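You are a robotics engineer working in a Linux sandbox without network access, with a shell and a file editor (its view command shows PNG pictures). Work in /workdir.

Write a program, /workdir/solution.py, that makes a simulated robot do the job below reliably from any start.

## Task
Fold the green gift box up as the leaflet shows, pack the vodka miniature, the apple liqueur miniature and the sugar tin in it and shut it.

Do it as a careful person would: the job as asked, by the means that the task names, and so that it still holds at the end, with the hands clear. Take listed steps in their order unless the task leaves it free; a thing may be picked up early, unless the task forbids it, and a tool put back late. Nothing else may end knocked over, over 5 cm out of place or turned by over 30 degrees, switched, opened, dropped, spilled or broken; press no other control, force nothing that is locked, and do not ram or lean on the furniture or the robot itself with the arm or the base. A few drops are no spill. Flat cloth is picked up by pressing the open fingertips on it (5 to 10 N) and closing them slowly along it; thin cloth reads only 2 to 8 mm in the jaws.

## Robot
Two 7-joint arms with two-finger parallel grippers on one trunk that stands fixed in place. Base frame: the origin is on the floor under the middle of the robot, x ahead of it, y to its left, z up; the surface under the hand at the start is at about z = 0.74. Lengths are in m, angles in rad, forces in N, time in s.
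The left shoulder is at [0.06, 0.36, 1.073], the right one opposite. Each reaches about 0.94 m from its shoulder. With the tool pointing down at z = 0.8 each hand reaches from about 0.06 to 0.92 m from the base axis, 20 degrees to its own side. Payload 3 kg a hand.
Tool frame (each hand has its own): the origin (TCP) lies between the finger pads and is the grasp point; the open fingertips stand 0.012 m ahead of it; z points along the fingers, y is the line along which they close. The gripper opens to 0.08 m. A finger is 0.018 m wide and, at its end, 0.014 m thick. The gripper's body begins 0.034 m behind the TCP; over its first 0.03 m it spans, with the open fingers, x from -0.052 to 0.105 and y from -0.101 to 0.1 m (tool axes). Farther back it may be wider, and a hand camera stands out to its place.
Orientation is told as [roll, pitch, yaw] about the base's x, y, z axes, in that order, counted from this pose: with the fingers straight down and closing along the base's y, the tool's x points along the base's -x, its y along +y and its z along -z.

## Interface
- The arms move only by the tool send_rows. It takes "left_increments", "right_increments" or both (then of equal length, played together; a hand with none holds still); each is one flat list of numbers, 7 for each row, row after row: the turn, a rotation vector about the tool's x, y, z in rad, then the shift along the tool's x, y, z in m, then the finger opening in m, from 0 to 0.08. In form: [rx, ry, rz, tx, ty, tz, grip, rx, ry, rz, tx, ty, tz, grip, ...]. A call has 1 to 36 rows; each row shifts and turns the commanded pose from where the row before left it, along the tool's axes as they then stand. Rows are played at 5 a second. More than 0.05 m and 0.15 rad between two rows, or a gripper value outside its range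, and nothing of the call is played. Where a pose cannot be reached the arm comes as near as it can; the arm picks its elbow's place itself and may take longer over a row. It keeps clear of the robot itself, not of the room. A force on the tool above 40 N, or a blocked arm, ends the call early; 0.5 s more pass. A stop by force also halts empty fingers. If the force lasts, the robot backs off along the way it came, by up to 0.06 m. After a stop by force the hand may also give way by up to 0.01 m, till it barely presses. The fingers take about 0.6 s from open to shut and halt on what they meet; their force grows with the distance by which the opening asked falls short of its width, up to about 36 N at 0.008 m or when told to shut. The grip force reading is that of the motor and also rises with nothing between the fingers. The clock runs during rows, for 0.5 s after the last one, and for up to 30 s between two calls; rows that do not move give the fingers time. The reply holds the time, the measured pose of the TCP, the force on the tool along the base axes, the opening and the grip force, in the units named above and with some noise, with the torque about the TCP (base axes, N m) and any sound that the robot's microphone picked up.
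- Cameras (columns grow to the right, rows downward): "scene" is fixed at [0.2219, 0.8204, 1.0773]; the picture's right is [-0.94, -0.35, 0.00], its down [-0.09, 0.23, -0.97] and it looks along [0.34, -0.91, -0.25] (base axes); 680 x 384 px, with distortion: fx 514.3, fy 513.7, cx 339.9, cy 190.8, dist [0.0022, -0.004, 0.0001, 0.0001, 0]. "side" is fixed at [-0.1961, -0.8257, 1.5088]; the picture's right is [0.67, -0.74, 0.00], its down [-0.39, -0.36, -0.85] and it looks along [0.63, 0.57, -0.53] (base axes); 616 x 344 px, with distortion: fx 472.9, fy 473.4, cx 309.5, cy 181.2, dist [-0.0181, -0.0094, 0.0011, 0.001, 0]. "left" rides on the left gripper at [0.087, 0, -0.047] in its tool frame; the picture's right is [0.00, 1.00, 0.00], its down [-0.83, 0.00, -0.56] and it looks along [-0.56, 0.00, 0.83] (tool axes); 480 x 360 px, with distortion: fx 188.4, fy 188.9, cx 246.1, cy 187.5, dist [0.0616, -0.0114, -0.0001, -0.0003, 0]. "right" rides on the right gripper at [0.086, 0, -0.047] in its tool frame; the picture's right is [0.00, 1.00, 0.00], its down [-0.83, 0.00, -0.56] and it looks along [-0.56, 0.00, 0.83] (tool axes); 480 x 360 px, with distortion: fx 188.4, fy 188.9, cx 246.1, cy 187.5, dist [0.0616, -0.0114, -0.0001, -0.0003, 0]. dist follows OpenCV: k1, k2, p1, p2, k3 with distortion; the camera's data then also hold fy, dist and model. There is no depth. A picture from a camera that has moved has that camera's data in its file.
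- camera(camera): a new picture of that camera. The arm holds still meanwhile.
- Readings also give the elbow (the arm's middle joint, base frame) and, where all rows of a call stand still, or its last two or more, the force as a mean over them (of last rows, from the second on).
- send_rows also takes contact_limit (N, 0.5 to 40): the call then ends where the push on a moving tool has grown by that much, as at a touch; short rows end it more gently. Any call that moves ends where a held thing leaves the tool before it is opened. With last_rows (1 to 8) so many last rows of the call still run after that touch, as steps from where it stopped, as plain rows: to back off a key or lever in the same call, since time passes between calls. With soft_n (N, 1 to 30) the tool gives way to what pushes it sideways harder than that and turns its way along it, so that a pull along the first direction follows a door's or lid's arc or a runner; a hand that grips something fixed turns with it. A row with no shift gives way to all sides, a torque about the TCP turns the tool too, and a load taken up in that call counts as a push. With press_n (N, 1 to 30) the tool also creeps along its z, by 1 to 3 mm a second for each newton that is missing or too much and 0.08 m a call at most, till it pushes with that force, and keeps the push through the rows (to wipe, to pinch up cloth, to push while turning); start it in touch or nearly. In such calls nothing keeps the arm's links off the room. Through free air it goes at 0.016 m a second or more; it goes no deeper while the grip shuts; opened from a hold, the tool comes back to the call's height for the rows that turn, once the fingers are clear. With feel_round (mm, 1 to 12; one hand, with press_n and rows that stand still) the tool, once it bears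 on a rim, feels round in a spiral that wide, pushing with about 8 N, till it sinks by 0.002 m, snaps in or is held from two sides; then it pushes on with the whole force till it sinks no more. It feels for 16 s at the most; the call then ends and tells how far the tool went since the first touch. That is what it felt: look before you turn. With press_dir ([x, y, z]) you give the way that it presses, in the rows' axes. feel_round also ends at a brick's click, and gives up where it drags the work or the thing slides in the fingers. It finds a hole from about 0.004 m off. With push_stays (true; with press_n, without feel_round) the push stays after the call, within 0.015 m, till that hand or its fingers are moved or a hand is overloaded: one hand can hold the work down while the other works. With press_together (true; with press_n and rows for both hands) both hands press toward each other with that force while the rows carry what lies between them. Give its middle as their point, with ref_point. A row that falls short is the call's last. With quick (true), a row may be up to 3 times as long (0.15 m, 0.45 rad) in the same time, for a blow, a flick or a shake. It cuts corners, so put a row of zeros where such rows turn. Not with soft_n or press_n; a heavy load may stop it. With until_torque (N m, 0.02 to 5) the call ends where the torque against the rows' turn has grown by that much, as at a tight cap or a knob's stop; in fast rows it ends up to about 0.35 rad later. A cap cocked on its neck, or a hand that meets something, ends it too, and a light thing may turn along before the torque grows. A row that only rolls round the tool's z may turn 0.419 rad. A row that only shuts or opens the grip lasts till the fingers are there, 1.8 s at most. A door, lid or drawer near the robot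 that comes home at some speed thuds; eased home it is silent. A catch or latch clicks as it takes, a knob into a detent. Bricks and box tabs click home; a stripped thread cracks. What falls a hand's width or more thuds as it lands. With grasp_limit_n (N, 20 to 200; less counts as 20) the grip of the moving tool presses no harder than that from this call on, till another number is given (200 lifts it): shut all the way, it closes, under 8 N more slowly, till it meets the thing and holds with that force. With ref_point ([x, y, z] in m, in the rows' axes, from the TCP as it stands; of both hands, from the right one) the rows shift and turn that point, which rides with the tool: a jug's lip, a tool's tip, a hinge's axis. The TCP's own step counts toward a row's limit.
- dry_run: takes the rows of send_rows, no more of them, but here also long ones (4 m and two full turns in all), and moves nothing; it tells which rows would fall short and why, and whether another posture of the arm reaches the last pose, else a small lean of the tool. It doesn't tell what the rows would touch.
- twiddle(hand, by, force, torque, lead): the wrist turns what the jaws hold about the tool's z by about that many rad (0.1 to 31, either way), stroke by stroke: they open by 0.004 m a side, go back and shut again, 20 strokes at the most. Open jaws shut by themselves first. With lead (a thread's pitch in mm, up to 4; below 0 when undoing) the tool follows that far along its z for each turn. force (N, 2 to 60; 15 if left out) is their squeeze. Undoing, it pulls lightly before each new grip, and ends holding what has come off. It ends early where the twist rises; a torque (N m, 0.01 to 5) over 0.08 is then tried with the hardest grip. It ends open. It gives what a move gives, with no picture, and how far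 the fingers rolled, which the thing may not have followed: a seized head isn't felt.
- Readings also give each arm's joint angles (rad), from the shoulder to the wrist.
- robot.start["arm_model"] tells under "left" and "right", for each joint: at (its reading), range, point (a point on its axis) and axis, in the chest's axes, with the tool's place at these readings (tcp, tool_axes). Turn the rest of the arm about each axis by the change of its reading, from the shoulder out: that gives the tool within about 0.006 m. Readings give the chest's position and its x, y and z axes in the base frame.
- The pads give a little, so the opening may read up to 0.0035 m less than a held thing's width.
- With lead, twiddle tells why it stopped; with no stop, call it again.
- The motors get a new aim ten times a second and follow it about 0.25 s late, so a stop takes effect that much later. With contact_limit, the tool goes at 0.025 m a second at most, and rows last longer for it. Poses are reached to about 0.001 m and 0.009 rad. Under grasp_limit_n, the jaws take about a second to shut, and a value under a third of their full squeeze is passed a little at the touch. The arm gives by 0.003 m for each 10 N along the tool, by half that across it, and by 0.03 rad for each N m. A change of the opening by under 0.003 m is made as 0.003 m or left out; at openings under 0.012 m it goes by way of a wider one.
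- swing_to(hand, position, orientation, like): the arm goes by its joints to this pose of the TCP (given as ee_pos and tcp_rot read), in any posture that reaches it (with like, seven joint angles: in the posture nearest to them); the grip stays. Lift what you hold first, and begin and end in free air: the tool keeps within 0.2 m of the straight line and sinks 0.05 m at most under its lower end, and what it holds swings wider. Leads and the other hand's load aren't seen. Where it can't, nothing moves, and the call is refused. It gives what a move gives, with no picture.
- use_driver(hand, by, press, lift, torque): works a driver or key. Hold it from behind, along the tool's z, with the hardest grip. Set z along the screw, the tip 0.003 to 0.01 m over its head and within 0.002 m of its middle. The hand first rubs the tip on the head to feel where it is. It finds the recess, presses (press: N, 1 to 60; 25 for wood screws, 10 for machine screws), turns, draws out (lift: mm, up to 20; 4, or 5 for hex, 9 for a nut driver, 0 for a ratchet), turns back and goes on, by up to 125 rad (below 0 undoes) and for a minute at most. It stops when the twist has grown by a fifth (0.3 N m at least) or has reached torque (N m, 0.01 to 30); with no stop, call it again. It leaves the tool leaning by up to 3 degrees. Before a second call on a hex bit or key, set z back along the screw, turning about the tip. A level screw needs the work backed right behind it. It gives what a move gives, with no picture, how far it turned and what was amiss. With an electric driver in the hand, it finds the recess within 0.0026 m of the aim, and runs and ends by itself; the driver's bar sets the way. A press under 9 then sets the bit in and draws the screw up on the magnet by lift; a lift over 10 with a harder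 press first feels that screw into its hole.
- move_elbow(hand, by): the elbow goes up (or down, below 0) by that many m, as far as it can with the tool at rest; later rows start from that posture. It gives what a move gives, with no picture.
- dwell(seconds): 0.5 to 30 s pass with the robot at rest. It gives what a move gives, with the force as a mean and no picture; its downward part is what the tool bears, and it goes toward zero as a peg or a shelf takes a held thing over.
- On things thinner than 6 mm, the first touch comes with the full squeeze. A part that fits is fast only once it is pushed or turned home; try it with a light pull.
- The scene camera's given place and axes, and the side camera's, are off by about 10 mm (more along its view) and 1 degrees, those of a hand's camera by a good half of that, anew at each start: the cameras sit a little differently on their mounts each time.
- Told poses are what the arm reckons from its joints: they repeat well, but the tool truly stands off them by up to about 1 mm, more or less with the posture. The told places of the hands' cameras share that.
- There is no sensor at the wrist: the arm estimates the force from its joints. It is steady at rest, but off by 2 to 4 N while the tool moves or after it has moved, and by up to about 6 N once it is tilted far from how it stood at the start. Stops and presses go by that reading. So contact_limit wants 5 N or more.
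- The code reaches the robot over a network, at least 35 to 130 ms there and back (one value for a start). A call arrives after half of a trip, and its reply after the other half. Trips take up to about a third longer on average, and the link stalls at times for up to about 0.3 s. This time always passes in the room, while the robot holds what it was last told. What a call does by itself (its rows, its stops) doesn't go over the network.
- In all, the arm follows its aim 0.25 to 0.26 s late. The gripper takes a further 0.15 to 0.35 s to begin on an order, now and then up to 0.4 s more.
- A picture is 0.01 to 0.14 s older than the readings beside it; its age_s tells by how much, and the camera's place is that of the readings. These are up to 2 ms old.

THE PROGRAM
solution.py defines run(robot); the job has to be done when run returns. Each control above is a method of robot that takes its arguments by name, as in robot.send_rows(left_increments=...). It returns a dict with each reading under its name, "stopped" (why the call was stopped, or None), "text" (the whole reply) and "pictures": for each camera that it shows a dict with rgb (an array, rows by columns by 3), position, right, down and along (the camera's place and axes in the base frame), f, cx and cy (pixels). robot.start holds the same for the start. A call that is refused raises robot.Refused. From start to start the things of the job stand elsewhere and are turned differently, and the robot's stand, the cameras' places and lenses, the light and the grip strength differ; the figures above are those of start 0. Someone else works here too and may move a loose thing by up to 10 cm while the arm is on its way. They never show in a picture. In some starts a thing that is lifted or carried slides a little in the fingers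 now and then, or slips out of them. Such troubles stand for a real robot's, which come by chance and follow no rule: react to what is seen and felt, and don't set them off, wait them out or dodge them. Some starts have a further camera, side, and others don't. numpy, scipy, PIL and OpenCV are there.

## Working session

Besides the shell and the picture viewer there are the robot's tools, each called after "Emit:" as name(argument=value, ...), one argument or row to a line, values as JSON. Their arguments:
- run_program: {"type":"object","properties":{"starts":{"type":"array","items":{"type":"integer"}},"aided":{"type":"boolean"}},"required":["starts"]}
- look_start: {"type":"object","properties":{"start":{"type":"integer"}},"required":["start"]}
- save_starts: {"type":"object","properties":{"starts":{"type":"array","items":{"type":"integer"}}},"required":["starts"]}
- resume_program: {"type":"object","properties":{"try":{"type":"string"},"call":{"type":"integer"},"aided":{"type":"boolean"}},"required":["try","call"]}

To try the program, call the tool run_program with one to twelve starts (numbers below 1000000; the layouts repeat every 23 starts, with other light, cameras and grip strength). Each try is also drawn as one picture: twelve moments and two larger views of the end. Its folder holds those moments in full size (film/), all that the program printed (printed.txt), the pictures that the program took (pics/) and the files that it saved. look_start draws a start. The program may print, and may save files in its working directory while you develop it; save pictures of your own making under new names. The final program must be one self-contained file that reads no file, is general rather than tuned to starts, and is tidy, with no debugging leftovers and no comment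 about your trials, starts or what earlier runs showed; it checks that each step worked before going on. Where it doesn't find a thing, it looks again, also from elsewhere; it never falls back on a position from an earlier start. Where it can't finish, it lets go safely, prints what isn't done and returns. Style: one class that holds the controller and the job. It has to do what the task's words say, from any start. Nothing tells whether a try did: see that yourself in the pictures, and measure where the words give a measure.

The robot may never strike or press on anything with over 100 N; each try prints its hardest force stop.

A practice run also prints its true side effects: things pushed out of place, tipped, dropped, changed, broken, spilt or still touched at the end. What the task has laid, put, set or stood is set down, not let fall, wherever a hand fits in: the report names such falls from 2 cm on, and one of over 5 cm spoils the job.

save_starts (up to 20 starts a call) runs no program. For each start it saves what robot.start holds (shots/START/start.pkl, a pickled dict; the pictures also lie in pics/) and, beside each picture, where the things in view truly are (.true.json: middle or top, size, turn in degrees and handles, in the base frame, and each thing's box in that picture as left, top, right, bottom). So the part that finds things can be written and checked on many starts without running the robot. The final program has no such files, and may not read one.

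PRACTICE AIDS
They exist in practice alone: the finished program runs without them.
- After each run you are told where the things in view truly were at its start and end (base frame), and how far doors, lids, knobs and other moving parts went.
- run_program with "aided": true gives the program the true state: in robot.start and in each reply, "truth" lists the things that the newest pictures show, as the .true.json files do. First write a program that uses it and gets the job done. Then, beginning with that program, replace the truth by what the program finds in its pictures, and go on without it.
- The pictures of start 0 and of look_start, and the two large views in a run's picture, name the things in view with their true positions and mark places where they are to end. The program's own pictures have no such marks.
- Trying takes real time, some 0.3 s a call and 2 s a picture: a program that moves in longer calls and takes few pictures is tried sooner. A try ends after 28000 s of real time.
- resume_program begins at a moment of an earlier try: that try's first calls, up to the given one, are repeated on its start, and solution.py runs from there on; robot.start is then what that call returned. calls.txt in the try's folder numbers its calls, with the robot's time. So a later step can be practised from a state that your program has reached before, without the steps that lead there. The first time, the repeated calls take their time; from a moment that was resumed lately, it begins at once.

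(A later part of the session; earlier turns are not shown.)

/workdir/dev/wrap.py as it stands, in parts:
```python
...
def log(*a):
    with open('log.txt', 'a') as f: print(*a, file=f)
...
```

View /workdir/v/m.png

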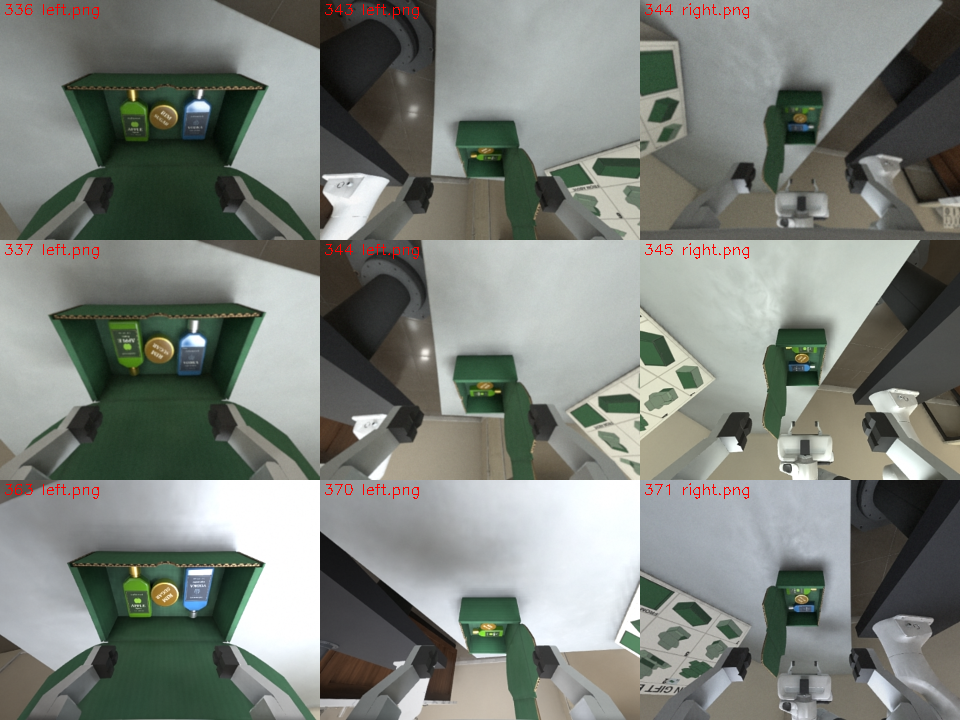

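```bash
cd /workdir && sed -n 700,985p solution.py && sed -n 1490,1525p solution.py
```

```text
KEPT = 0.6  # the share of a fold that a crease keeps once it has been held for some seconds
LOOKOUTS = ((420, 230, 380, 14), (470, 190, 340, 0), (560, 320, 340, 20), (440, 420, 340, 25))


def rows_between(A, B):
    return max(apart(A, B) / 45, np.linalg.norm(twist(A, B)) / 0.135)


class Trouble(Exception):
    pass


class GiftBox:
    def __init__(self, robot):
        self.robot = robot
        self.state = dict(robot.start)
        self.aim = {h: self.measured(h) for h in HANDS}
        self.jaws = {h: 80.0 for h in HANDS}
        self.holding = {}
        self.clicks = self.setbacks = 0
        self.shape, self.loose = {}, []
        self.table = self.leaflet = None
        self.whites, self.gifts = {}, {}

    @property
    def box(self):
        return on_table(*(self.shape[k] for k in PLACE))

    # ------------------------------------------------------------------ control

    def call(self, control, **args):
        try:
            reply = getattr(self.robot, control)(**args)
        except self.robot.Refused as refusal:
            raise Trouble(str(refusal))
        self.state.update(reply)
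        self.clicks += reply.get('text', '').count('click')
        return reply

    def measured(self, hand):
        axes = Rotation.from_euler('xyz', self.state[hand + '_tcp_rot']).as_matrix() @ DOWN
        return pose(np.array(self.state[hand + '_ee_pos']) * 1e3, axes)

    def width(self, hand):
        return self.state[hand + '_grip_width'] * 1e3

    def local(self, hand):
        return inverse(self.box) @ self.aim[hand]

    def play(self, ways, jaws=None, speed=200.0, **options):
        """Takes the hands through their poses (base frame) together, easing in and out."""
        count = max(len(way) for way in ways.values())
        ways = {h: [self.aim[h]] + way + way[-1:] * (count - len(way)) for h, way in ways.items()}
        widths = {h: np.broadcast_to((jaws or {}).get(h, self.jaws[h]), count) for h in ways}
        length = [max(rows_between(w[i], w[i + 1]) for w in ways.values()) for i in range(count)]
        rows = []
        for i in range(count):
            before, after, marks = sum(length[:i]), sum(length[i + 1:]), [0.0]
            while len(marks) == 1 or marks[-1] < length[i] - 1e-9:
                starting = np.sqrt(0.44 * (before + marks[-1])) + 0.16
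                ending = max(np.sqrt(0.44 * (length[i] - marks[-1] + after)) - 0.22, 0.06)
                marks.append(marks[-1] + min(speed / 225, 1.0, starting, ending))
            rows += [{h: (eased(h, blend(w[i], w[i + 1], m / marks[-1])), widths[h][i]) for h, w in ways.items()} for m in marks[1:]]
        while rows:
            rows = rows[self.send(rows[:36], **options):]

    def send(self, rows, **options):
        """Plays one call's rows and returns how many of them are done. A row on the way may fall short, the last one hardly."""
        args = {h + '_increments': [] for h in rows[0]}
        for row in rows:
            for h, (T, width) in row.items():
                T = blend(self.aim[h], T, 1.1 / max(rows_between(self.aim[h], T), 1.1))
                step = self.aim[h][:3, :3].T @ (T[:3, 3] - self.aim[h][:3, 3])
                args[h + '_increments'] += [float(v) for v in (*twist(self.aim[h], T), *step / 1e3, width / 1e3)]
                self.aim[h], self.jaws[h] = T, width
        reply = self.call('send_rows', **args, **options)
        why, short = reply['stopped'], re.search(r'out of reach.*?row (\d+)', reply['text'])
        for h in HANDS:  # an arm that stays further off its aim than its load explains goes on from where it is
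            if why or short or apart(self.measured(h), self.aim[h], 100) > 5 + 0.7 * np.linalg.norm(self.state[h + '_ft_force']):
                self.aim[h] = self.measured(h)
        if why:
            brushed = re.search(r'row (\d+) \((\w+) hand\).*left the tool', why)
            if not brushed or brushed[2] in self.holding:
                raise Trouble(why)
            return max(int(brushed[1]) - 1, 1)
        if short and int(short[1]) < len(rows):
            return int(short[1])
        if any(apart(self.measured(h), T) > 15 for h, (T, _) in rows[-1].items()):
            raise Trouble('a pose was out of reach')
        return len(rows)

    def move(self, hand, *way, jaws=None, speed=200.0):
        """Takes one hand through poses given in the box's frame."""
        self.play({hand: [self.box @ T for T in way] or [self.aim[hand]]}, {} if jaws is None else {hand: jaws}, speed)

    def swing(self, hand, T):
        """Goes to a pose in free air. The elbow turns away from the other arm, or up if the hand is to lie flat.
        A large change of posture is made in stages, so that the hand keeps to the straight line."""
        start, joints = self.aim[hand], np.array(self.state[hand + '_joint angles'])
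        elbow_out = (-0.8, 1.1, 1.15, 2.3, -1.35, 0.65, 0.9 - np.radians(inward_yaw(hand, T)))
        change = (elbow_out if T[2, 2] < -0.6 else (-1.5, 0.3, 1.4, 2.5, 1.1, 0.8, -1.0)) - joints
        for share in (1 / 3, 2 / 3, 1) if abs(change[4]) > 1.6 else (1,):
            via = eased(hand, blend(start, T, share))
            rpy = Rotation.from_matrix(via[:3, :3] @ DOWN).as_euler('xyz')
            try:
                reply = self.call('swing_to', hand=hand, position=(via[:3, 3] / 1e3).tolist(), orientation=rpy.tolist(),
                                  like=(joints + share * change).tolist())
            except Trouble:
                return self.play({hand: [T]})
            if reply['stopped']:
                raise Trouble(reply['stopped'])
            self.aim[hand] = via

    def fly(self, hand, T):
        """Rises above everything on the table and swings to a pose up there."""
        if self.aim[hand][2, 3] < TABLE + 320:
            self.play({hand: [raised(self.aim[hand], TABLE + 330)]})
        self.swing(hand, raised(T, TABLE + 330))

    def come_in(self, side, T, jaws=None):
        """Steps aside from the box, turns the hand there and comes back from that side to a pose in free air."""
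        hand, here, aside = hand_of(side), self.local(hand_of(side)), (side * 290, np.clip(T[1, 3], -10, 80))
        self.move(hand, raised(here, 150), pose((side * 290, np.clip(here[1, 3], -10, 80), max(here[2, 3], 170)), here[:3, :3]))
        self.swing(hand, self.box @ pose((*aside, max(T[2, 3], 170)), T[:3, :3]))
        self.move(hand, raised(T, 150), T, jaws=jaws)

    def pinch(self, hand, name, thickness=3.0):
        self.move(hand, jaws=0)
        self.holding[hand] = name
        self.check_grip(hand, thickness)

    def check_grip(self, hand, thickness):
        if abs(self.width(hand) - thickness) > 1.5 + thickness / 10:
            raise Trouble(f'the {self.holding[hand]} is not between the fingers')

    def touch_down(self, hand, T):
        """Goes slowly to a pose, or as far as the first touch."""
        with suppress(Trouble):
            self.play({hand: [T]}, speed=25, contact_limit=12.0)

    def let_go(self, hand, width=30.0, rise=0.0):
        self.holding.pop(hand, None)
        self.play({hand: [self.aim[hand]]}, {hand: width})
        if rise:
            self.play({hand: [shift(z=rise) @ self.aim[hand]]})

    def wait(self, seconds):
        why = self.call('dwell', seconds=float(seconds))['stopped']
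        if why:
            raise Trouble(why)

    def back_off(self):
        """Sets down what the hands carry, lets go of everything and draws them out of the work, last the one that steadies the box."""
        if any(name in GIFTS for name in self.holding.values()):
            self.call('dwell', seconds=1.0)  # jaws that have lost a gift take a moment to shut
        self.aim = {h: self.measured(h) for h in HANDS}
        for hand in sorted(HANDS[::-1], key=lambda hand: self.holding.get(hand) == 'front wall'):
            if self.holding.get(hand) in GIFTS and self.width(hand) > 15:
                self.touch_down(hand, shift(z=TABLE + 15 - self.aim[hand][2, 3]) @ self.aim[hand])
            with suppress(Trouble):
                if self.width(hand) > self.jaws[hand] + 1 or hand in self.holding:
                    self.let_go(hand, min(self.width(hand) + 20, 80))
                if self.aim[hand][2, 3] < TABLE + 260:
                    out = self.aim[hand] @ shift(z=-60)
                    self.play({hand: [out, raised(out, TABLE + 150)]}, speed=120)

    # ------------------------------------------------------------------ looking

    def views(self, *hands):
        pictures = {h: self.call('camera', camera=h)['pictures'][h] for h in hands or HANDS}
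        return [make_view(h, picture, {g: (self.measured(g), self.width(g)) for g in HANDS}) for h, picture in pictures.items()]

    def overview(self, number=0):
        """Looks at the whole table with both hands, from another place after each setback."""
        x, y, z, lean = LOOKOUTS[(number + self.setbacks) % len(LOOKOUTS)]
        for side in sorted(SIDES, key=lambda side: -side * self.aim[hand_of(side)][1, 3]):
            self.fly(hand_of(side), pose((x, -side * y, TABLE + z), ry(lean) @ DOWN))
        if min(self.jaws.values()) < 80:
            self.play({h: [self.aim[h]] for h in HANDS}, dict.fromkeys(HANDS, 80))
        return self.views()

    def look(self, *changed, views=None):
        """Brings the box's place and creases up to date. Returns how far the box has moved."""
        self.loose += [name for name in changed if name not in self.loose]
        result, before = track(views or self.views(), self.shape, self.loose, changed), self.box
        if result.share < 0.4:
            raise Trouble('the box is not clearly seen')
        self.shape = result.shape
        return apart(before, self.box, 100)

    def angle(self, name):
        return self.shape.get(name, 0.0)

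    def panel(self, name, **angles):
        """A panel's pose in the box's frame, with some creases at other angles than they have now."""
        return panel_poses({**self.shape, **angles})[name]

    def hover(self, poses, jaws=None):
        """Brings the hands to poses near the box, and follows it if it is no longer where it was."""
        for _ in range(3):
            self.play({h: [self.box @ T] for h, T in poses.items()}, jaws)
            if self.look() < 12:
                return
        raise Trouble('the box does not stay in its place')

    def watch(self, *changed):
        for side in SIDES:
            if hand_of(side) not in self.holding:
                self.come_in(side, shift(z=110 if side > 0 and 'lid' in changed else 0) @ watching(side), jaws=80)
        try:
            self.look(*changed)
        except Trouble:
            self.look(*changed, views=self.overview())
            raise

    def spot(self, name, views, z=0.0):
        found = find_gift(GIFTS[name], views, self.shape, self.table, self.whites, z)
        if found is not None:
            self.gifts[name] = found
        return found is not None

    def seek(self, name):
        if not any(self.spot(name, self.overview(number)) for number in range(len(LOOKOUTS))):
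            raise Trouble(f'the {name} is nowhere to be seen')

    def survey(self):
        """Finds everything on the table, and calibrates both hand cameras on the flat blank."""
        views = self.overview() + self.overview(1)
        shape = search_box(views, {})
        hub = (placed(shape)[0] @ HUB)[:3, 3]
        for x, y, z, yaw, lean in ((-70, 150, 150, 0, 0), (0, 190, 130, 90, 15), (0, 110, 70, 90, 0)):
            self.play({hand_of(side): [pose(hub + (x, -side * y, z), rz(side * yaw) @ ry(-lean) @ DOWN)] for side in SIDES})
            views += self.views()
        self.shape, share, _ = calibrate(views, shape)
        if share < 0.65:
            raise Trouble('the blank is not clearly seen')
        self.table = find_table(views[:2], self.shape)
        self.whites = {h: table_colour([view for view in views if view['name'] == h], self.shape, self.table) for h in HANDS}
        self.leaflet = find_leaflet(views[:4], self.shape, self.whites)
        for name in GIFTS:
            if not self.spot(name, views[:4]):
                self.seek(name)

    # ------------------------------------------------------------------ laying the blank out

    def hub(self):
        return np.array([*(self.box @ HUB)[:2, 3], self.shape['yaw']])

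    def drag_to(self, goal):
        """Slides and turns the flat blank under one fingertip corner of each hand."""
        def fingers(place, z):
            return {hand_of(side): on_table(*place) @ pose((side * 100, 0, z), outward(side, 4) @ rx(4), (9, 14, 12)) for side in SIDES}

        for _ in range(12):
            start = self.hub()
            to_go = np.r_[goal[:2] - start[:2], wrap(goal[2] - start[2])]
            if np.linalg.norm(to_go[:2]) < 7 and abs(to_go[2]) < 2.5:
                return
            stroke = to_go / max(np.ceil(abs(to_go[2]) / 36), 1)
            first = np.r_[start[:2], -90 - stroke[2] / 2]
            for hand, T in fingers(first, 90).items():
                if self.aim[hand][2, 3] > TABLE + 150:
                    self.fly(hand, T)
            self.play({h: [shift(z=60) @ T, T] for h, T in fingers(first, 8).items()}, dict.fromkeys(HANDS, 0))
            self.play({h: [T] for h, T in fingers(first, -1).items()}, speed=15)
            self.play({h: [fingers(first + s * stroke, -1)[h] for s in steps(0.2, 1, 0.2)] for h in HANDS}, speed=80)
            self.play({h: [shift(z=20) @ self.aim[h], T] for h, T in fingers((*(first + stroke)[:2], -90), 90).items()})
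            x, y, _ = moved(on_table(*start + stroke), -HUB[:3, 3])
            self.shape.update(x=x, y=y, yaw=wrap(start[2] + stroke[2]))
            self.look()
        raise Trouble('the blank does not follow the fingers')

    def lay_out(self):
        route, in_the_way = plan_route(self.hub(), self.table, self.leaflet, self.gifts)
        swept = np.concatenate([moved(on_table(*place) @ inverse(HUB), at_height(RIM_POINT[::4], 0)) for place in along_route(route)])
        for name in in_the_way:
            self.seek(name)
            self.put_aside(name, swept, 95)
        if in_the_way:
            self.look(views=self.overview())
        for place in route[1:]:
            self.drag_to(place)

    # ------------------------------------------------------------------ folding

    def crease(self, name, least, wanted, overbend, bent_along=()):
        self.watch('lid')
        if self.angle('back') + self.angle('lid') < 175:
            raise Trouble('the lid does not stay shut')

    # ------------------------------------------------------------------ the job

    def agenda(self):
        return [('find the things', self.survey), ('lay the blank out', self.lay_out),
                ('raise the front wall', self.raise_front), ('raise the back wall', self.raise_back),
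                *[(f'fold the {hand_of(side)} ears in', partial(self.fold_ears, side)) for side in SIDES],
                ('close the right side', partial(self.close_side, 'right', self.roll_right_side)),
                ('close the left side', partial(self.close_side, 'left', self.roll_left_side)),
                *[(f'pack the {name}', partial(self.pack, name)) for name in GIFTS],
                *[(f'bend the {hand_of(side)} wing', partial(self.fold_wing, side)) for side in (1, -1)], ('shut the lid', self.shut_lid)]

    def attempt(self, what, step):
        self.clicks = self.setbacks = 0
        while self.setbacks < 6:
            try:
                step()
                return True
            except (Trouble, ValueError, cv2.error) as trouble:
                print(f'Could not {what}: {trouble}')
                self.setbacks += 1
                self.back_off()
        return False

    def run(self):
        todo = self.agenda()
        while todo and self.attempt(*todo[0]):
            todo.pop(0)
        print('Not done: ' + '; '.join(what for what, _ in todo) if todo else 'The box is folded, packed and shut.')


def run(robot):
    GiftBox(robot).run()
```

```bash
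cd /workdir && cat st.sh; ls dev | head -80; ls runs/098_start431; sed -n 1,24p solution.py
```

```text
#!/bin/bash
# usage: [UNTIL=n] [TRUST=1] [FAILS=n] ./st.sh [run step_done]   (practice build);  ./st.sh final  (clean build)
cd /workdir
if [ "$1" = final ]; then cat dev/vis.py dev/main.py > solution.py; exit; fi
python3 - "$@" <<'PY'
import sys, glob, base64, pickle, os
res = 'None'
if len(sys.argv) > 2:
    f = glob.glob(f'runs/{sys.argv[1]}/**/after_{sys.argv[2]}.pkl', recursive=True)[0]
    raw = open(f, 'rb').read(); res = repr(base64.b64encode(raw).decode()); print('resume', f.split('/')[1], 'call', pickle.loads(raw)['n'])
src = open('dev/vis.py').read() + open('dev/main.py').read().split('\n\ndef run(robot):')[0]
g = os.environ.get
open('solution.py', 'w').write(src + open('dev/wrap.py').read() + f"\nRESUME = {res}\nUNTIL = {g('UNTIL')}\nTRUST = {g('TRUST', 0)}\nFAILS = {g('FAILS', 99)}\n")
PY
crops.py
data.py
dry.py
dry2.py
e1.py
e10.py
e11.py
e12.py
e13.py
e14.py
e15.py
e16.py
e17.py
e18.py
e19.py
e2.py
e20.py
e3.py
e4.py
e5.py
e6.py
e7.py
e8.py
e9.py
ed.py
errs.py
fake.py
geo.py
gifteval.py
gm.py
lay.py
lib0.py
lookeval.py
main.py
main_v1.py
main_v10.py
main_v2.py
main_v3.py
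main_v4.py
main_v5.py
main_v6.py
main_v7.py
main_v8.py
main_v9.py
moves.py
ov.py
p1.py
p2.py
pc.py
plan.py
rect_hand.py
room.py
rooms
rooms.py
s1.py
s2.py
s3.py
s4.py
show.py
slots.py
solution_076.py
solution_085.py
solution_v10.py
solution_v9.py
sw.py
tableeval.py
tools.py
top.py
tr.py
unused.py
upt.py
vis.py
vis_v4.py
vis_v5.py
vis_v6.py
vis_v7.py
vis_v8.py
vis_v9.py
w0.py
w1.py
calls.txt
film
film.png
pics
printed.txt
solution.py
"""Folds the green gift box, packs the three gifts in it and shuts it.

The blank is followed as a model of hinged panels that is fitted to the pictures of the two hand cameras.
Lengths are in mm and angles in degrees, except in the calls to the robot.
"""
import re
from collections import namedtuple
from contextlib import suppress
from functools import partial
from itertools import product

import numpy as np
import cv2
from scipy.spatial import cKDTree
from scipy.spatial.transform import Rotation

HANDS = ('left', 'right')
SIDES = (-1, 1)
TABLE = 740.0
DOWN = np.diag([-1.0, 1.0, -1.0])


# ---------------------------------------------------------------------- poses
```

```bash
cd /workdir && cat dev/wrap.py; grep -l "lay the blank out: stopped" runs/*/printed.txt | xargs grep -H "lay the blank out: stopped" | cut -c1-200
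```

```text
# ---- practice wrapper (never part of the final file)
import pickle, base64, time, traceback
np.set_printoptions(precision=1, suppress=True, linewidth=200)
SHORT = {'front': 'F', 'back': 'B', 'tuck': 'tuck', 'lid': 'lid'}
for _s in HANDS: SHORT.update({f'{_s} {a}': _s[0] + b for a, b in (('front ear', 'fe'), ('back ear', 'be'), ('wall', 'o'), ('top', 't'), ('inner', 'i'), ('wing', 'w'))})
def mine(k):
    for a, b in (('front wall', 'front'), ('back wall', 'back'), ('tuck flap', 'tuck'), ('outer wall', 'wall'), ('wall top', 'top'), ('inner wall', 'inner'), ('lid wing', 'wing')): k = k.replace(a, b)
    return k
def log(*a):
    with open('log.txt', 'a') as f: print(*a, file=f)
class Dev(GiftBox):
    def __init__(s, robot):
        s.n = 0; s.truth = {}; s.tag = ''; s.fails = 0
        super().__init__(robot); s.take(robot.start)
    def take(s, rep):
        t = rep.get('truth')
        if t:
            if isinstance(t, dict): t = t.get('things', t)
            for x in t: s.truth[x['name'].replace('green gift box ', '')] = dict(x, at=s.n)
    def call(s, control, **a):
        s.n += 1; r = super().call(control, **a)
        if control == 'camera':
            s.take(r)
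            with open('views.pkl', 'ab') as f: pickle.dump(dict(n=s.n, camera=a['camera'], state={k: v for k, v in s.state.items() if k not in ('pictures', 'text', 'truth', 'arm_model')}, truth=dict(s.truth), tag=s.tag, shape=dict(s.shape), loose=list(s.loose), changed=getattr(s, 'changed', None), by=s.where()), f)
        else:
            B = s.box if 'x' in s.shape else np.eye(4)
            log(f'#{s.n} {s.where()}', *[f"{h[0]} {(inverse(B) @ s.measured(h))[:3, 3].round(1 if 'seat' in s.where() else 0)} w={s.width(h):.1f} F={np.round(B[:3, :3].T @ s.state[h + '_ft_force']).astype(int)}" for h in HANDS], r.get('stopped') or '', *re.findall('heard.*', r.get('text', '')), *[l + str(np.round([s.state[h + '_joint angles'] for h in HANDS], 2).tolist()) for l in r.get('text', '').split('\n') if 'short' in l or 'reach' in l])
        return r
    def play(s, *a, **k):
        super().play(*a, **k)
        if s.truth and s.where().endswith('tuck_in') and s.aim['right'][2, 3] < TABLE + 120:
            s.call('camera', camera='scene'); t = s.true_shape(); log(f'#{s.n} TUCK', (inverse(s.box) @ on_table(t['x'], t['y'], t['yaw']))[:2, 3], {k: t[k] for k in ('lid', 'tuck', 'front') if k in t})
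    def where(s):
        return '/'.join([f.name for f in traceback.extract_stack() if f.name in GiftBox.__dict__ and f.name not in ('run', 'attempt', 'call', 'send', 'play', 'move', 'views')][-3:])
    def true_shape(s):
        b = s.truth['green gift box']; c = np.array(b['centre']); yaw = b['yaw']; num = []
        for k, off in (('tuck flap', 90), ('lid', 90), ('back wall', 90), ('left inner wall', 180), ('right inner wall', 0), ('left wall top', 180), ('right wall top', 0), ('left outer wall', 180), ('right outer wall', 0), ('front wall', -90)):
            if k in s.truth and 'pivot' in s.truth[k] and s.truth[k]['at'] == b['at']:
                v = np.array(s.truth[k]['pivot']) - c; d = wrap(np.degrees(np.arctan2(v[1], v[0])) - off - yaw)
                if abs(d) < 1 and np.linalg.norm(v[:2]) > 0.1: num.append(d)
        return dict({mine(k): v['now'] for k, v in s.truth.items() if 'now' in v and v['at'] >= s.n - 2}, x=c[0] * 1e3, y=c[1] * 1e3, yaw=yaw + (np.mean(num) if num else 0))
    def look(s, *changed, views=None):
        s.changed = changed; views = views or s.views(); s.changed = None; keep = {}
        real = globals()['track']
        def spy(*a): keep['r'] = real(*a); return keep['r']
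        globals()['track'] = spy; t0 = time.process_time()
        try: return super().look(*changed, views=views)
        except Trouble:
            if not TRUST: raise
            return 0
        finally:
            globals()['track'] = real; r = keep['r']; e = r.shape
            if s.truth:
                t = s.true_shape()
                log(f"#{s.n} LOOK {s.where()} {r.share:.2f} {time.process_time() - t0:.1f}s d={np.array([wrap(e[k] - t[k]) for k in PLACE])}", *[f"{SHORT[k]}={t[k]:.1f}{e.get(k, 0) - t[k]:+.1f}" for k in SHORT if k in t and (k in changed or abs(e.get(k, 0) - t[k]) > 2.5)])
                if TRUST: s.shape.update(t)
            else: log(f"#{s.n} LOOK {s.where()} {r.share:.2f} {np.array([e[k] for k in PLACE])}", *[f"{SHORT[k]}={e.get(k, 0):.1f}" for k in s.loose])
    def spot(s, name, views, z=0.0):
        ok = super().spot(name, views, z); t = s.truth.get(name)
        log(f'#{s.n} SPOT {name[:5]}', ok and (s.gifts[name][:2, 3], round(yaw_of(s.gifts[name]))), t and (np.array(t['centre']) * 1e3, t['yaw'], t['tilt'])); return ok
    def in_hand(s, hand, held):
        r = super().in_hand(hand, held); t = s.truth.get(s.holding[hand])
        log(f'#{s.n} HELD', held[:3, 3], r[:3, 3], np.degrees(twist(held, r)), t and (moved(inverse(s.measured(hand)), np.array(t['centre']) * 1e3), t['tilt'])); return r
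    def back_off(s):
        print(f'  (call {s.n})'); s.fails += 1
        if s.fails > FAILS: s.call('camera', camera='scene'); s.views(); raise StopIteration
        super().back_off()
def run(robot):
    c = Dev(robot); first = 0
    if RESUME:
        st = pickle.loads(base64.b64decode(RESUME)); first = st.pop('_done') + 1; c.__dict__.update(st); c.fails = 0
    try:
        for i, (what, step) in list(enumerate(c.agenda()))[first:]:
            c.tag = what; log('==', i, what)
            if not c.attempt(what, step): print('GAVE UP', what); break
            pickle.dump(dict({k: v for k, v in c.__dict__.items() if k not in ('robot', 'state')}, _done=i), open(f'after_{i}.pkl', 'wb'))
            if i == UNTIL: break
    except StopIteration: pass
    print(f'ended at step {i}, call {c.n}, t={c.state["clock"]}')
runs/097_start417/printed.txt:Could not lay the blank out: stopped in row 7 (left hand): the held thing left the tool; the commanded pose is now the measured one
runs/098_start431/printed.txt:Could not lay the blank out: stopped in row 5 (left hand): the force on the tool passed its limit at 40 N (the readings are from after the stop); the commanded pose is no
runs/098_start431/printed.txt:Could not lay the blank out: stopped in row 10 (left hand): the force on the tool passed its limit at 40 N (the readings are from after the stop); the commanded pose is n
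```

```bash
cd /workdir && UNTIL=1 ./st.sh && tail -5 solution.py
```

```text
RESUME = None
UNTIL = 1
TRUST = 0
FAILS = 99
```

Emit:
run_program(
  starts=[431],
  aided=true,
)

```text
start 431: the program ran to its end; ended at 67 s after 36 calls; force stops 1, the hardest at 40 N; side effects: none; picture: runs/099_start431/film.png
truly, at the start (base frame, m): green gift box middle [0.382, 0.106, 0.741], turned -65.0 degrees; vodka miniature middle [0.371, -0.211, 0.75], turned -124.0 degrees; green gift box inside top [0.386, 0.107, 0.743], turned -65.0 degrees; apple liqueur miniature middle [0.575, -0.121, 0.75], turned -34.0 degrees; sugar tin middle [0.7, 0.385, 0.749], turned 151.0 degrees; green gift box left lid wing middle [0.5, 0.289, 0.741], turned to 0.0 degrees (shut 90.0, open 0.0); green gift box tuck flap middle [0.628, 0.222, 0.741], turned to -0.0 degrees (shut 90.0, open 0.0); green gift box lid middle [0.549, 0.185, 0.741], turned to -0.0 degrees (shut 90.0, open 0.0); green gift box left back ear middle [0.41, 0.26, 0.741], turned to 0.0 degrees (shut 90.0, open 0.0); green gift box back wall middle [0.466, 0.146, 0.741], turned to -0.0 degrees (shut 90.0, open 0.0); green gift box right lid wing middle [0.599, 0.081, 0.741], turned to 0.0 degrees (shut 90.0, open 0.0); green gift box right inner wall middle [0.47, -0.079, 0.741], turned to 0.0 degrees (shut 90.0, open 0.0); green gift box right wall top middle [0.455, -0.048, 0.741], turned to 0.0 degrees (shut 90.0, open 0.0); green gift box right back ear middle [0.52, 0.03, 0.741], turned to 0.0 degrees (shut 90.0, open 0.0); gift box leaflet middle [0.844, 0.097, 0.873], turned -81.0 degrees; green gift box right outer wall middle [0.44, -0.016, 0.741], turned to 0.0 degrees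 (shut 90.0, open 0.0)
truly, at the end (base frame, m): green gift box middle [0.424, 0.109, 0.742], turned -92.0 degrees; vodka miniature middle [0.371, -0.211, 0.75], turned -124.0 degrees; green gift box inside top [0.428, 0.109, 0.743], turned -92.0 degrees; apple liqueur miniature middle [0.575, -0.121, 0.75], turned -34.0 degrees; sugar tin middle [0.7, 0.385, 0.749], turned 151.0 degrees; green gift box right back ear middle [0.513, -0.021, 0.742], turned to 0.0 degrees (shut 90.0, open 0.0); green gift box left outer wall middle [0.428, 0.244, 0.742], turned to 0.0 degrees (shut 90.0, open 0.0); green gift box left back ear middle [0.52, 0.234, 0.742], turned to 0.0 degrees (shut 90.0, open 0.0); green gift box right outer wall middle [0.421, -0.026, 0.742], turned to 0.0 degrees (shut 90.0, open 0.0); green gift box left wall top middle [0.429, 0.279, 0.742], turned to 0.0 degrees (shut 90.0, open 0.0); green gift box back wall middle [0.518, 0.106, 0.742], turned to -0.0 degrees (shut 90.0, open 0.0); green gift box right wall top middle [0.42, -0.061, 0.742], turned to -0.0 degrees (shut 90.0, open 0.0); green gift box left inner wall middle [0.43, 0.313, 0.742], turned to 0.0 degrees (shut 90.0, open 0.0); green gift box left front ear middle [0.336, 0.239, 0.742], turned to 0.0 degrees (shut 90.0, open 0.0); green gift box right inner wall middle [0.419, -0.095, 0.742], turned to -0.0 degrees (shut 90.0, open 0.0); green gift box right lid wing middle [0.607, -0.011, 0.742], turned to 0.0 degrees (shut 90.0, open 0.0)
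truly, parts that move: green gift box left lid wing turns from 90 (shut) to 0 (open) degrees: 0 at the start, 0 to 0 on the way, 0 at the end; green gift box tuck flap turns from 90 (shut) to 0 (open) degrees: -0 at the start, -0 to -0 on the way, -0 at the end; green gift box lid turns from 90 (shut) to 0 (open) degrees: -0 at the start, -0 to -0 on the way, 0 at the end; green gift box left back ear turns from 90 (shut) to 0 (open) degrees: 0 at the start, 0 to 0 on the way, 0 at the end; green gift box back wall turns from 90 (shut) to 0 (open) degrees: -0 at the start, -0 to -0 on the way, -0 at the end; green gift box right lid wing turns from 90 (shut) to 0 (open) degrees: 0 at the start, 0 to 0 on the way, 0 at the end; green gift box right inner wall turns from 90 (shut) to 0 (open) degrees: 0 at the start, 0 to 0 on the way, -0 at the end; green gift box right wall top turns from 90 (shut) to 0 (open) degrees: 0 at the start, 0 to 0 on the way, -0 at the end
Could not lay the blank out: stopped in row 8 (left hand): the force on the tool passed its limit at 40 N (the readings are from after the stop); the commanded pose is now the measured one
  (call 22)
ended at step 1, call 36, t=66.5
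```

```bash
cd /workdir && ./st.sh final && md5sum solution.py && f=$(find runs/099_start431 -name log.txt) && cut -c1-220 $f | tail -22; echo; python3 - <<'E'
import glob,re,numpy as np
# vertical force after each press and each stroke of drag_to in earlier logged runs
rows=[]
for f in sorted(glob.glob('runs/0[6-9]*/**/log.txt',recursive=True)):
    L=[l for l in open(f) if 'drag_to' in l and 'LOOK' not in l]
    fs=[]
    for l in L:
        m=re.findall(r'F=\[([^\]]*)\]',l)
        if len(m)==2:
            a=[np.linalg.norm(np.array(x.split(),float)) for x in m]
            if max(a)>8: fs.append(np.round(a).astype(int).tolist())
    if fs: rows.append((f.split('/')[1],fs))
mx=[max(max(x) for x in fs) for _,fs in rows]; mn=[min(min(x) for x in fs) for _,fs in rows]
print(len(rows),'max',sorted(mx),'\nmin',sorted(mn))
for n,fs in rows[-14:]: print(n,fs[:8])
E
```

```text
6fe30f178d9583a55fc0370fe4aaedbe  solution.py
#11 survey l [359. 276. 890.] w=80.0 F=[-1  2  1] r [360. -24. 890.] w=80.0 F=[ 0  0 -1] 
#14 survey l [429. 316. 871.] w=80.0 F=[0 1 0] r [430. -64. 870.] w=80.0 F=[ 0  0 -2] 
#17 survey l [430. 236. 810.] w=80.0 F=[0 2 0] r [430.  16. 811.] w=80.0 F=[ 0  0 -1] 
#19 SPOT vodka (array([ 372. , -211.9]), -124) (array([ 371., -211.,  750.]), -124.0, 0)
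#19 SPOT apple (array([ 576. , -121.1]), -31) (array([ 575., -121.,  750.]), -34.0, 0)
#19 SPOT sugar (array([702.1, 389.5]), 0) (array([700., 385., 749.]), 151.0, 0)
== 1 lay the blank out
#20 lay_out/drag_to l [-92.  53.  22.] w=0.0 F=[-1  1  1] r [93. 38. 22.] w=0.0 F=[ 0  0 -1] 
#21 lay_out/drag_to l [-93.  53.  16.] w=0.0 F=[-3  2  8] r [93. 38. 16.] w=0.0 F=[ 2 -1  7] 
#22 lay_out/drag_to l [-72.  91.  16.] w=1.2 F=[-2  2  2] r [106.  35.  17.] w=0.0 F=[-1  1 -1] stopped in row 8 (left hand): the force on the tool passed its limit at 40 N (the readings are from after the stop); the com
#23 back_off/back_off l [-72.  91.  16.] w=0.0 F=[-1  1  2] r [108.  28. 150.] w=0.0 F=[-2  0 -1] 
#24 back_off/back_off l [-74.  96. 149.] w=0.0 F=[-1  2  0] r [108.  29. 149.] w=0.0 F=[-1  0 -1] 
#25 lay_out/drag_to l [-93.  54.  21.] w=0.0 F=[-2  1  1] r [92. 39. 21.] w=0.0 F=[-1  0  0] 
#26 lay_out/drag_to l [-93.  54.  16.] w=0.0 F=[-4  2 11] r [93. 39. 16.] w=0.0 F=[ 2 -2  9] 
#27 lay_out/drag_to l [-47. 126.  16.] w=0.0 F=[-5 -2 12] r [113.  33.  16.] w=0.0 F=[0 1 8] 
#28 lay_out/drag_to l [-56. 108. 103.] w=0.0 F=[-1  2  2] r [122.  51. 104.] w=0.0 F=[ 0  0 -1] 
#30 LOOK lay_out/drag_to/look 0.92 0.1s d=[ 0.1  0.3 -0.1]
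#31 lay_out/drag_to l [-91.  28.  21.] w=0.0 F=[-2  1  0] r [91. 65. 21.] w=0.0 F=[-1  0 -2] 
#32 lay_out/drag_to l [-92.  28.  16.] w=0.0 F=[-5 -3 11] r [91. 65. 16.] w=0.0 F=[1 0 8] 
#33 lay_out/drag_to l [-99.   8.  16.] w=0.4 F=[0 3 9] r [79. 64. 16.] w=0.0 F=[5 1 9] 
#34 lay_out/drag_to l [-101.   12.  102.] w=0.0 F=[-1  1  0] r [ 79.  59. 103.] w=0.0 F=[-1 -1 -2] 
#36 LOOK lay_out/drag_to/look 0.92 0.1s d=[ 0.6  0.5 -0. ]

47 max [8, 9, 9, 9, 9, 9, 9, 9, 9, 9, 10, 10, 10, 10, 10, 10, 10, 10, 10, 10, 10, 10, 11, 11, 11, 11, 12, 12, 12, 12, 12, 12, 13, 13, 13, 13, 14, 14, 14, 14, 15, 15, 15, 15, 16, 16, 16] 
min [4, 4, 5, 5, 5, 5, 5, 5, 6, 6, 6, 6, 6, 6, 6, 6, 6, 6, 7, 7, 7, 7, 7, 7, 7, 7, 7, 7, 7, 7, 7, 7, 8, 8, 8, 8, 8, 8, 8, 8, 8, 9, 9, 9, 9, 9, 9]
075_start126 [[10, 8], [10, 8]]
080_start201 [[10, 6], [10, 7], [12, 7], [12, 8]]
080_start216 [[8, 8], [12, 5]]
080_start218 [[9, 5], [10, 4]]
080_start219 [[10, 9], [11, 12]]
090_start299 [[8, 8], [7, 11], [8, 10], [11, 9], [9, 12], [15, 11], [9, 10], [11, 13]]
090_start301 [[7, 9], [9, 9], [11, 10], [13, 12]]
090_start310 [[10, 7], [10, 9]]
090_start316 [[14, 10], [14, 9], [11, 10], [14, 9]]
091_start302 [[9, 11], [11, 12], [14, 9], [12, 8], [16, 10], [14, 12]]
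091_start306 [[12, 6], [14, 8]]
091_start319 [[10, 9], [9, 11], [12, 9], [13, 8], [11, 9], [13, 9], [10, 9], [11, 6]]
091_start320 [[8, 9], [9, 9], [7, 8]]
099_start431 [[9, 7], [12, 9], [13, 8], [12, 8], [9, 10]]
```

Emit:
run_program(
  starts=[5003,18211,27460,39977,104729,250018,333341,486102,700065,912874],
)

```text
start 5003: the program ran to its end; ended at 986 s after 453 calls; force stops 0; side effects: none; picture: runs/100_start5003/film.png
truly, at the start (base frame, m): green gift box middle [0.398, -0.053, 0.741], turned -109.0 degrees; vodka miniature middle [0.39, -0.344, 0.75], turned 102.0 degrees; green gift box inside top [0.401, -0.054, 0.743], turned -109.0 degrees; apple liqueur miniature middle [0.567, -0.289, 0.75], turned -26.0 degrees; sugar tin middle [0.635, 0.282, 0.749], turned -133.0 degrees; green gift box left outer wall middle [0.441, 0.075, 0.741], turned to 0.0 degrees (shut 90.0, open 0.0); green gift box left back ear middle [0.526, 0.038, 0.741], turned to 0.0 degrees (shut 90.0, open 0.0); green gift box left wall top middle [0.453, 0.108, 0.741], turned to 0.0 degrees (shut 90.0, open 0.0); green gift box left inner wall middle [0.464, 0.14, 0.741], turned to 0.0 degrees (shut 90.0, open 0.0); green gift box left front ear middle [0.352, 0.097, 0.741], turned to -0.0 degrees (shut 90.0, open 0.0); green gift box left lid wing middle [0.61, -0.004, 0.741], turned to 0.0 degrees (shut 90.0, open 0.0); green gift box back wall middle [0.486, -0.083, 0.741], turned to -0.0 degrees (shut 90.0, open 0.0); green gift box right lid wing middle [0.536, -0.222, 0.741], turned to 0.0 degrees (shut 90.0, open 0.0); green gift box right back ear middle [0.443, -0.203, 0.741], turned to 0.0 degrees (shut 90.0, open 0.0); green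 gift box front wall middle [0.31, -0.023, 0.741], turned to 0.0 degrees (shut 90.0, open 0.0); green gift box lid middle [0.572, -0.113, 0.741], turned to -0.0 degrees (shut 90.0, open 0.0)
truly, at the end (base frame, m): green gift box middle [0.463, 0.026, 0.741], turned -89.0 degrees; vodka miniature middle [0.463, 0.076, 0.753], turned 90.0 degrees; green gift box inside top [0.467, 0.026, 0.743], turned -89.0 degrees; apple liqueur miniature middle [0.463, -0.021, 0.753], turned -89.0 degrees; sugar tin middle [0.462, 0.024, 0.752], turned -133.0 degrees; green gift box left wall top middle [0.461, 0.126, 0.804], turned to 90.7 degrees (shut 90.0, open 0.0); green gift box left outer wall middle [0.461, 0.129, 0.773], turned to 89.6 degrees (shut 90.0, open 0.0); green gift box left lid wing middle [0.462, 0.118, 0.779], turned to 89.1 degrees (shut 90.0, open 0.0); green gift box left front ear middle [0.427, 0.125, 0.772], turned to 89.5 degrees (shut 90.0, open 0.0); green gift box left inner wall middle [0.462, 0.122, 0.773], turned to 88.7 degrees (shut 90.0, open 0.0); green gift box left back ear middle [0.495, 0.126, 0.771], turned to 89.6 degrees (shut 90.0, open 0.0); green gift box right wall top middle [0.465, -0.075, 0.805], turned to 88.9 degrees (shut 90.0, open 0.0); green gift box lid middle [0.464, 0.026, 0.802], turned to 91.1 degrees (shut 90.0, open 0.0); green gift box tuck flap middle [0.404, 0.025, 0.772], turned to 88.4 degrees (shut 90.0, open 0.0); green gift box front wall middle [0.401, 0.025, 0.773], turned to 89.3 degrees (shut 90.0, open 0.0); green gift box back wall middle [0.524, 0.027, 0.773], turned to 91.1 degrees (shut 90.0, open 0.0)
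truly, parts that move: green gift box left outer wall turns from 90 (shut) to 0 (open) degrees: 0 at the start, 0 to 90.4 on the way, 89.6 at the end; green gift box left back ear turns from 90 (shut) to 0 (open) degrees: 0 at the start, 0 to 147.4 on the way, 89.6 at the end; green gift box left wall top turns from 90 (shut) to 0 (open) degrees: 0 at the start, 0 to 99.2 on the way, 90.7 at the end; green gift box left inner wall turns from 90 (shut) to 0 (open) degrees: 0 at the start, 0 to 118.9 on the way, 88.7 at the end; green gift box left front ear turns from 90 (shut) to 0 (open) degrees: -0 at the start, -30.1 to 145.8 on the way, 89.5 at the end; green gift box left lid wing turns from 90 (shut) to 0 (open) degrees: 0 at the start, 0 to 151.3 on the way, 89.1 at the end; green gift box back wall turns from 90 (shut) to 0 (open) degrees: -0 at the start, -0 to 92.1 on the way, 91.1 at the end; green gift box right lid wing turns from 90 (shut) to 0 (open) degrees: 0 at the start, 0 to 153.7 on the way, 90.9 at the end
The box is folded, packed and shut.

start 18211: the program ran to its end; ended at 964 s after 455 calls; force stops 0; side effects: none; picture: runs/100_start18211/film.png
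truly, at the start (base frame, m): green gift box middle [0.527, 0.011, 0.741], turned -107.0 degrees; vodka miniature middle [0.395, -0.251, 0.75], turned 137.0 degrees; green gift box inside top [0.531, 0.009, 0.743], turned -107.0 degrees; apple liqueur miniature middle [0.617, -0.219, 0.75], turned -60.0 degrees; sugar tin middle [0.645, 0.323, 0.749], turned -124.0 degrees; green gift box right wall top middle [0.477, -0.152, 0.741], turned to 0.0 degrees (shut 90.0, open 0.0); green gift box right inner wall middle [0.467, -0.185, 0.741], turned to 0.0 degrees (shut 90.0, open 0.0); green gift box right back ear middle [0.577, -0.138, 0.741], turned to 0.0 degrees (shut 90.0, open 0.0); green gift box right outer wall middle [0.487, -0.119, 0.741], turned to 0.0 degrees (shut 90.0, open 0.0); green gift box left inner wall middle [0.587, 0.206, 0.741], turned to 0.0 degrees (shut 90.0, open 0.0); green gift box right lid wing middle [0.67, -0.154, 0.741], turned to 0.0 degrees (shut 90.0, open 0.0); green gift box right front ear middle [0.402, -0.084, 0.741], turned to -0.0 degrees (shut 90.0, open 0.0); green gift box left wall top middle [0.577, 0.173, 0.741], turned to 0.0 degrees (shut 90.0, open 0.0); green gift box left outer wall middle [0.567, 0.14, 0.741], turned to 0.0 degrees (shut 90.0, open 0.0); green gift box back wall middle [0.616, -0.017, 0.741], turned to -0.0 degrees (shut 90.0, open 0.0); green gift box left back ear middle [0.652, 0.105, 0.741], turned to 0.0 degrees (shut 90.0, open 0.0)
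truly, at the end (base frame, m): green gift box middle [0.53, 0.053, 0.741], turned -90.0 degrees; vodka miniature middle [0.532, 0.102, 0.753], turned 91.0 degrees; green gift box inside top [0.534, 0.053, 0.743], turned -90.0 degrees; apple liqueur miniature middle [0.532, 0.005, 0.753], turned -89.0 degrees; sugar tin middle [0.53, 0.051, 0.752], turned -124.0 degrees; green gift box left wall top middle [0.53, 0.153, 0.805], turned to 88.8 degrees (shut 90.0, open 0.0); green gift box left outer wall middle [0.53, 0.157, 0.773], turned to 89.6 degrees (shut 90.0, open 0.0); green gift box left lid wing middle [0.531, 0.145, 0.779], turned to 89.7 degrees (shut 90.0, open 0.0); green gift box left inner wall middle [0.53, 0.15, 0.774], turned to 90.5 degrees (shut 90.0, open 0.0); green gift box left front ear middle [0.496, 0.153, 0.772], turned to 89.5 degrees (shut 90.0, open 0.0); green gift box left back ear middle [0.564, 0.153, 0.771], turned to 89.6 degrees (shut 90.0, open 0.0); green gift box lid middle [0.53, 0.053, 0.802], turned to 91.2 degrees (shut 90.0, open 0.0); green gift box right wall top middle [0.53, -0.047, 0.805], turned to 88.6 degrees (shut 90.0, open 0.0); green gift box tuck flap middle [0.471, 0.053, 0.772], turned to 88.4 degrees (shut 90.0, open 0.0); green gift box front wall middle [0.468, 0.053, 0.773], turned to 89.3 degrees (shut 90.0, open 0.0); green gift box back wall middle [0.591, 0.053, 0.773], turned to 91.0 degrees (shut 90.0, open 0.0)
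truly, parts that move: green gift box right wall top turns from 90 (shut) to 0 (open) degrees: 0 at the start, 0 to 98.9 on the way, 88.6 at the end; green gift box right inner wall turns from 90 (shut) to 0 (open) degrees: 0 at the start, 0 to 112.7 on the way, 90.7 at the end; green gift box right back ear turns from 90 (shut) to 0 (open) degrees: 0 at the start, 0 to 145.7 on the way, 89.5 at the end; green gift box right outer wall turns from 90 (shut) to 0 (open) degrees: 0 at the start, 0 to 90.4 on the way, 89.6 at the end; green gift box left inner wall turns from 90 (shut) to 0 (open) degrees: 0 at the start, 0 to 113.1 on the way, 90.5 at the end; green gift box right lid wing turns from 90 (shut) to 0 (open) degrees: 0 at the start, 0 to 152.2 on the way, 89.9 at the end; green gift box right front ear turns from 90 (shut) to 0 (open) degrees: -0 at the start, -27.8 to 142 on the way, 89.5 at the end; green gift box left wall top turns from 90 (shut) to 0 (open) degrees: 0 at the start, 0 to 99.1 on the way, 88.8 at the end
The box is folded, packed and shut.

start 27460: the program ran to its end; ended at 981 s after 478 calls; force stops 0; side effects: none; picture: runs/100_start27460/film.png
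truly, at the start (base frame, m): green gift box middle [0.533, -0.091, 0.741], turned -124.0 degrees; vodka miniature middle [0.319, -0.316, 0.75], turned -153.0 degrees; green gift box inside top [0.536, -0.093, 0.743], turned -124.0 degrees; apple liqueur miniature middle [0.455, -0.368, 0.75], turned 140.0 degrees; sugar tin middle [0.716, 0.215, 0.749], turned 1.0 degrees; green gift box right back ear middle [0.537, -0.248, 0.741], turned to 0.0 degrees (shut 90.0, open 0.0); green gift box right lid wing middle [0.621, -0.291, 0.741], turned to 0.0 degrees (shut 90.0, open 0.0); green gift box right inner wall middle [0.418, -0.259, 0.741], turned to 0.0 degrees (shut 90.0, open 0.0); green gift box left inner wall middle [0.648, 0.078, 0.741], turned to 0.0 degrees (shut 90.0, open 0.0); green gift box right wall top middle [0.437, -0.231, 0.741], turned to 0.0 degrees (shut 90.0, open 0.0); green gift box left wall top middle [0.629, 0.049, 0.741], turned to 0.0 degrees (shut 90.0, open 0.0); green gift box right outer wall middle [0.457, -0.202, 0.741], turned to 0.0 degrees (shut 90.0, open 0.0); green gift box left outer wall middle [0.609, 0.02, 0.741], turned to 0.0 degrees (shut 90.0, open 0.0); green gift box left front ear middle [0.529, 0.066, 0.741], turned to -0.0 degrees (shut 90.0, open 0.0); green gift box lid middle [0.685, -0.195, 0.741], turned to -0.0 degrees (shut 90.0, open 0.0); green gift box back wall middle [0.61, -0.144, 0.741], turned to -0.0 degrees (shut 90.0, open 0.0)
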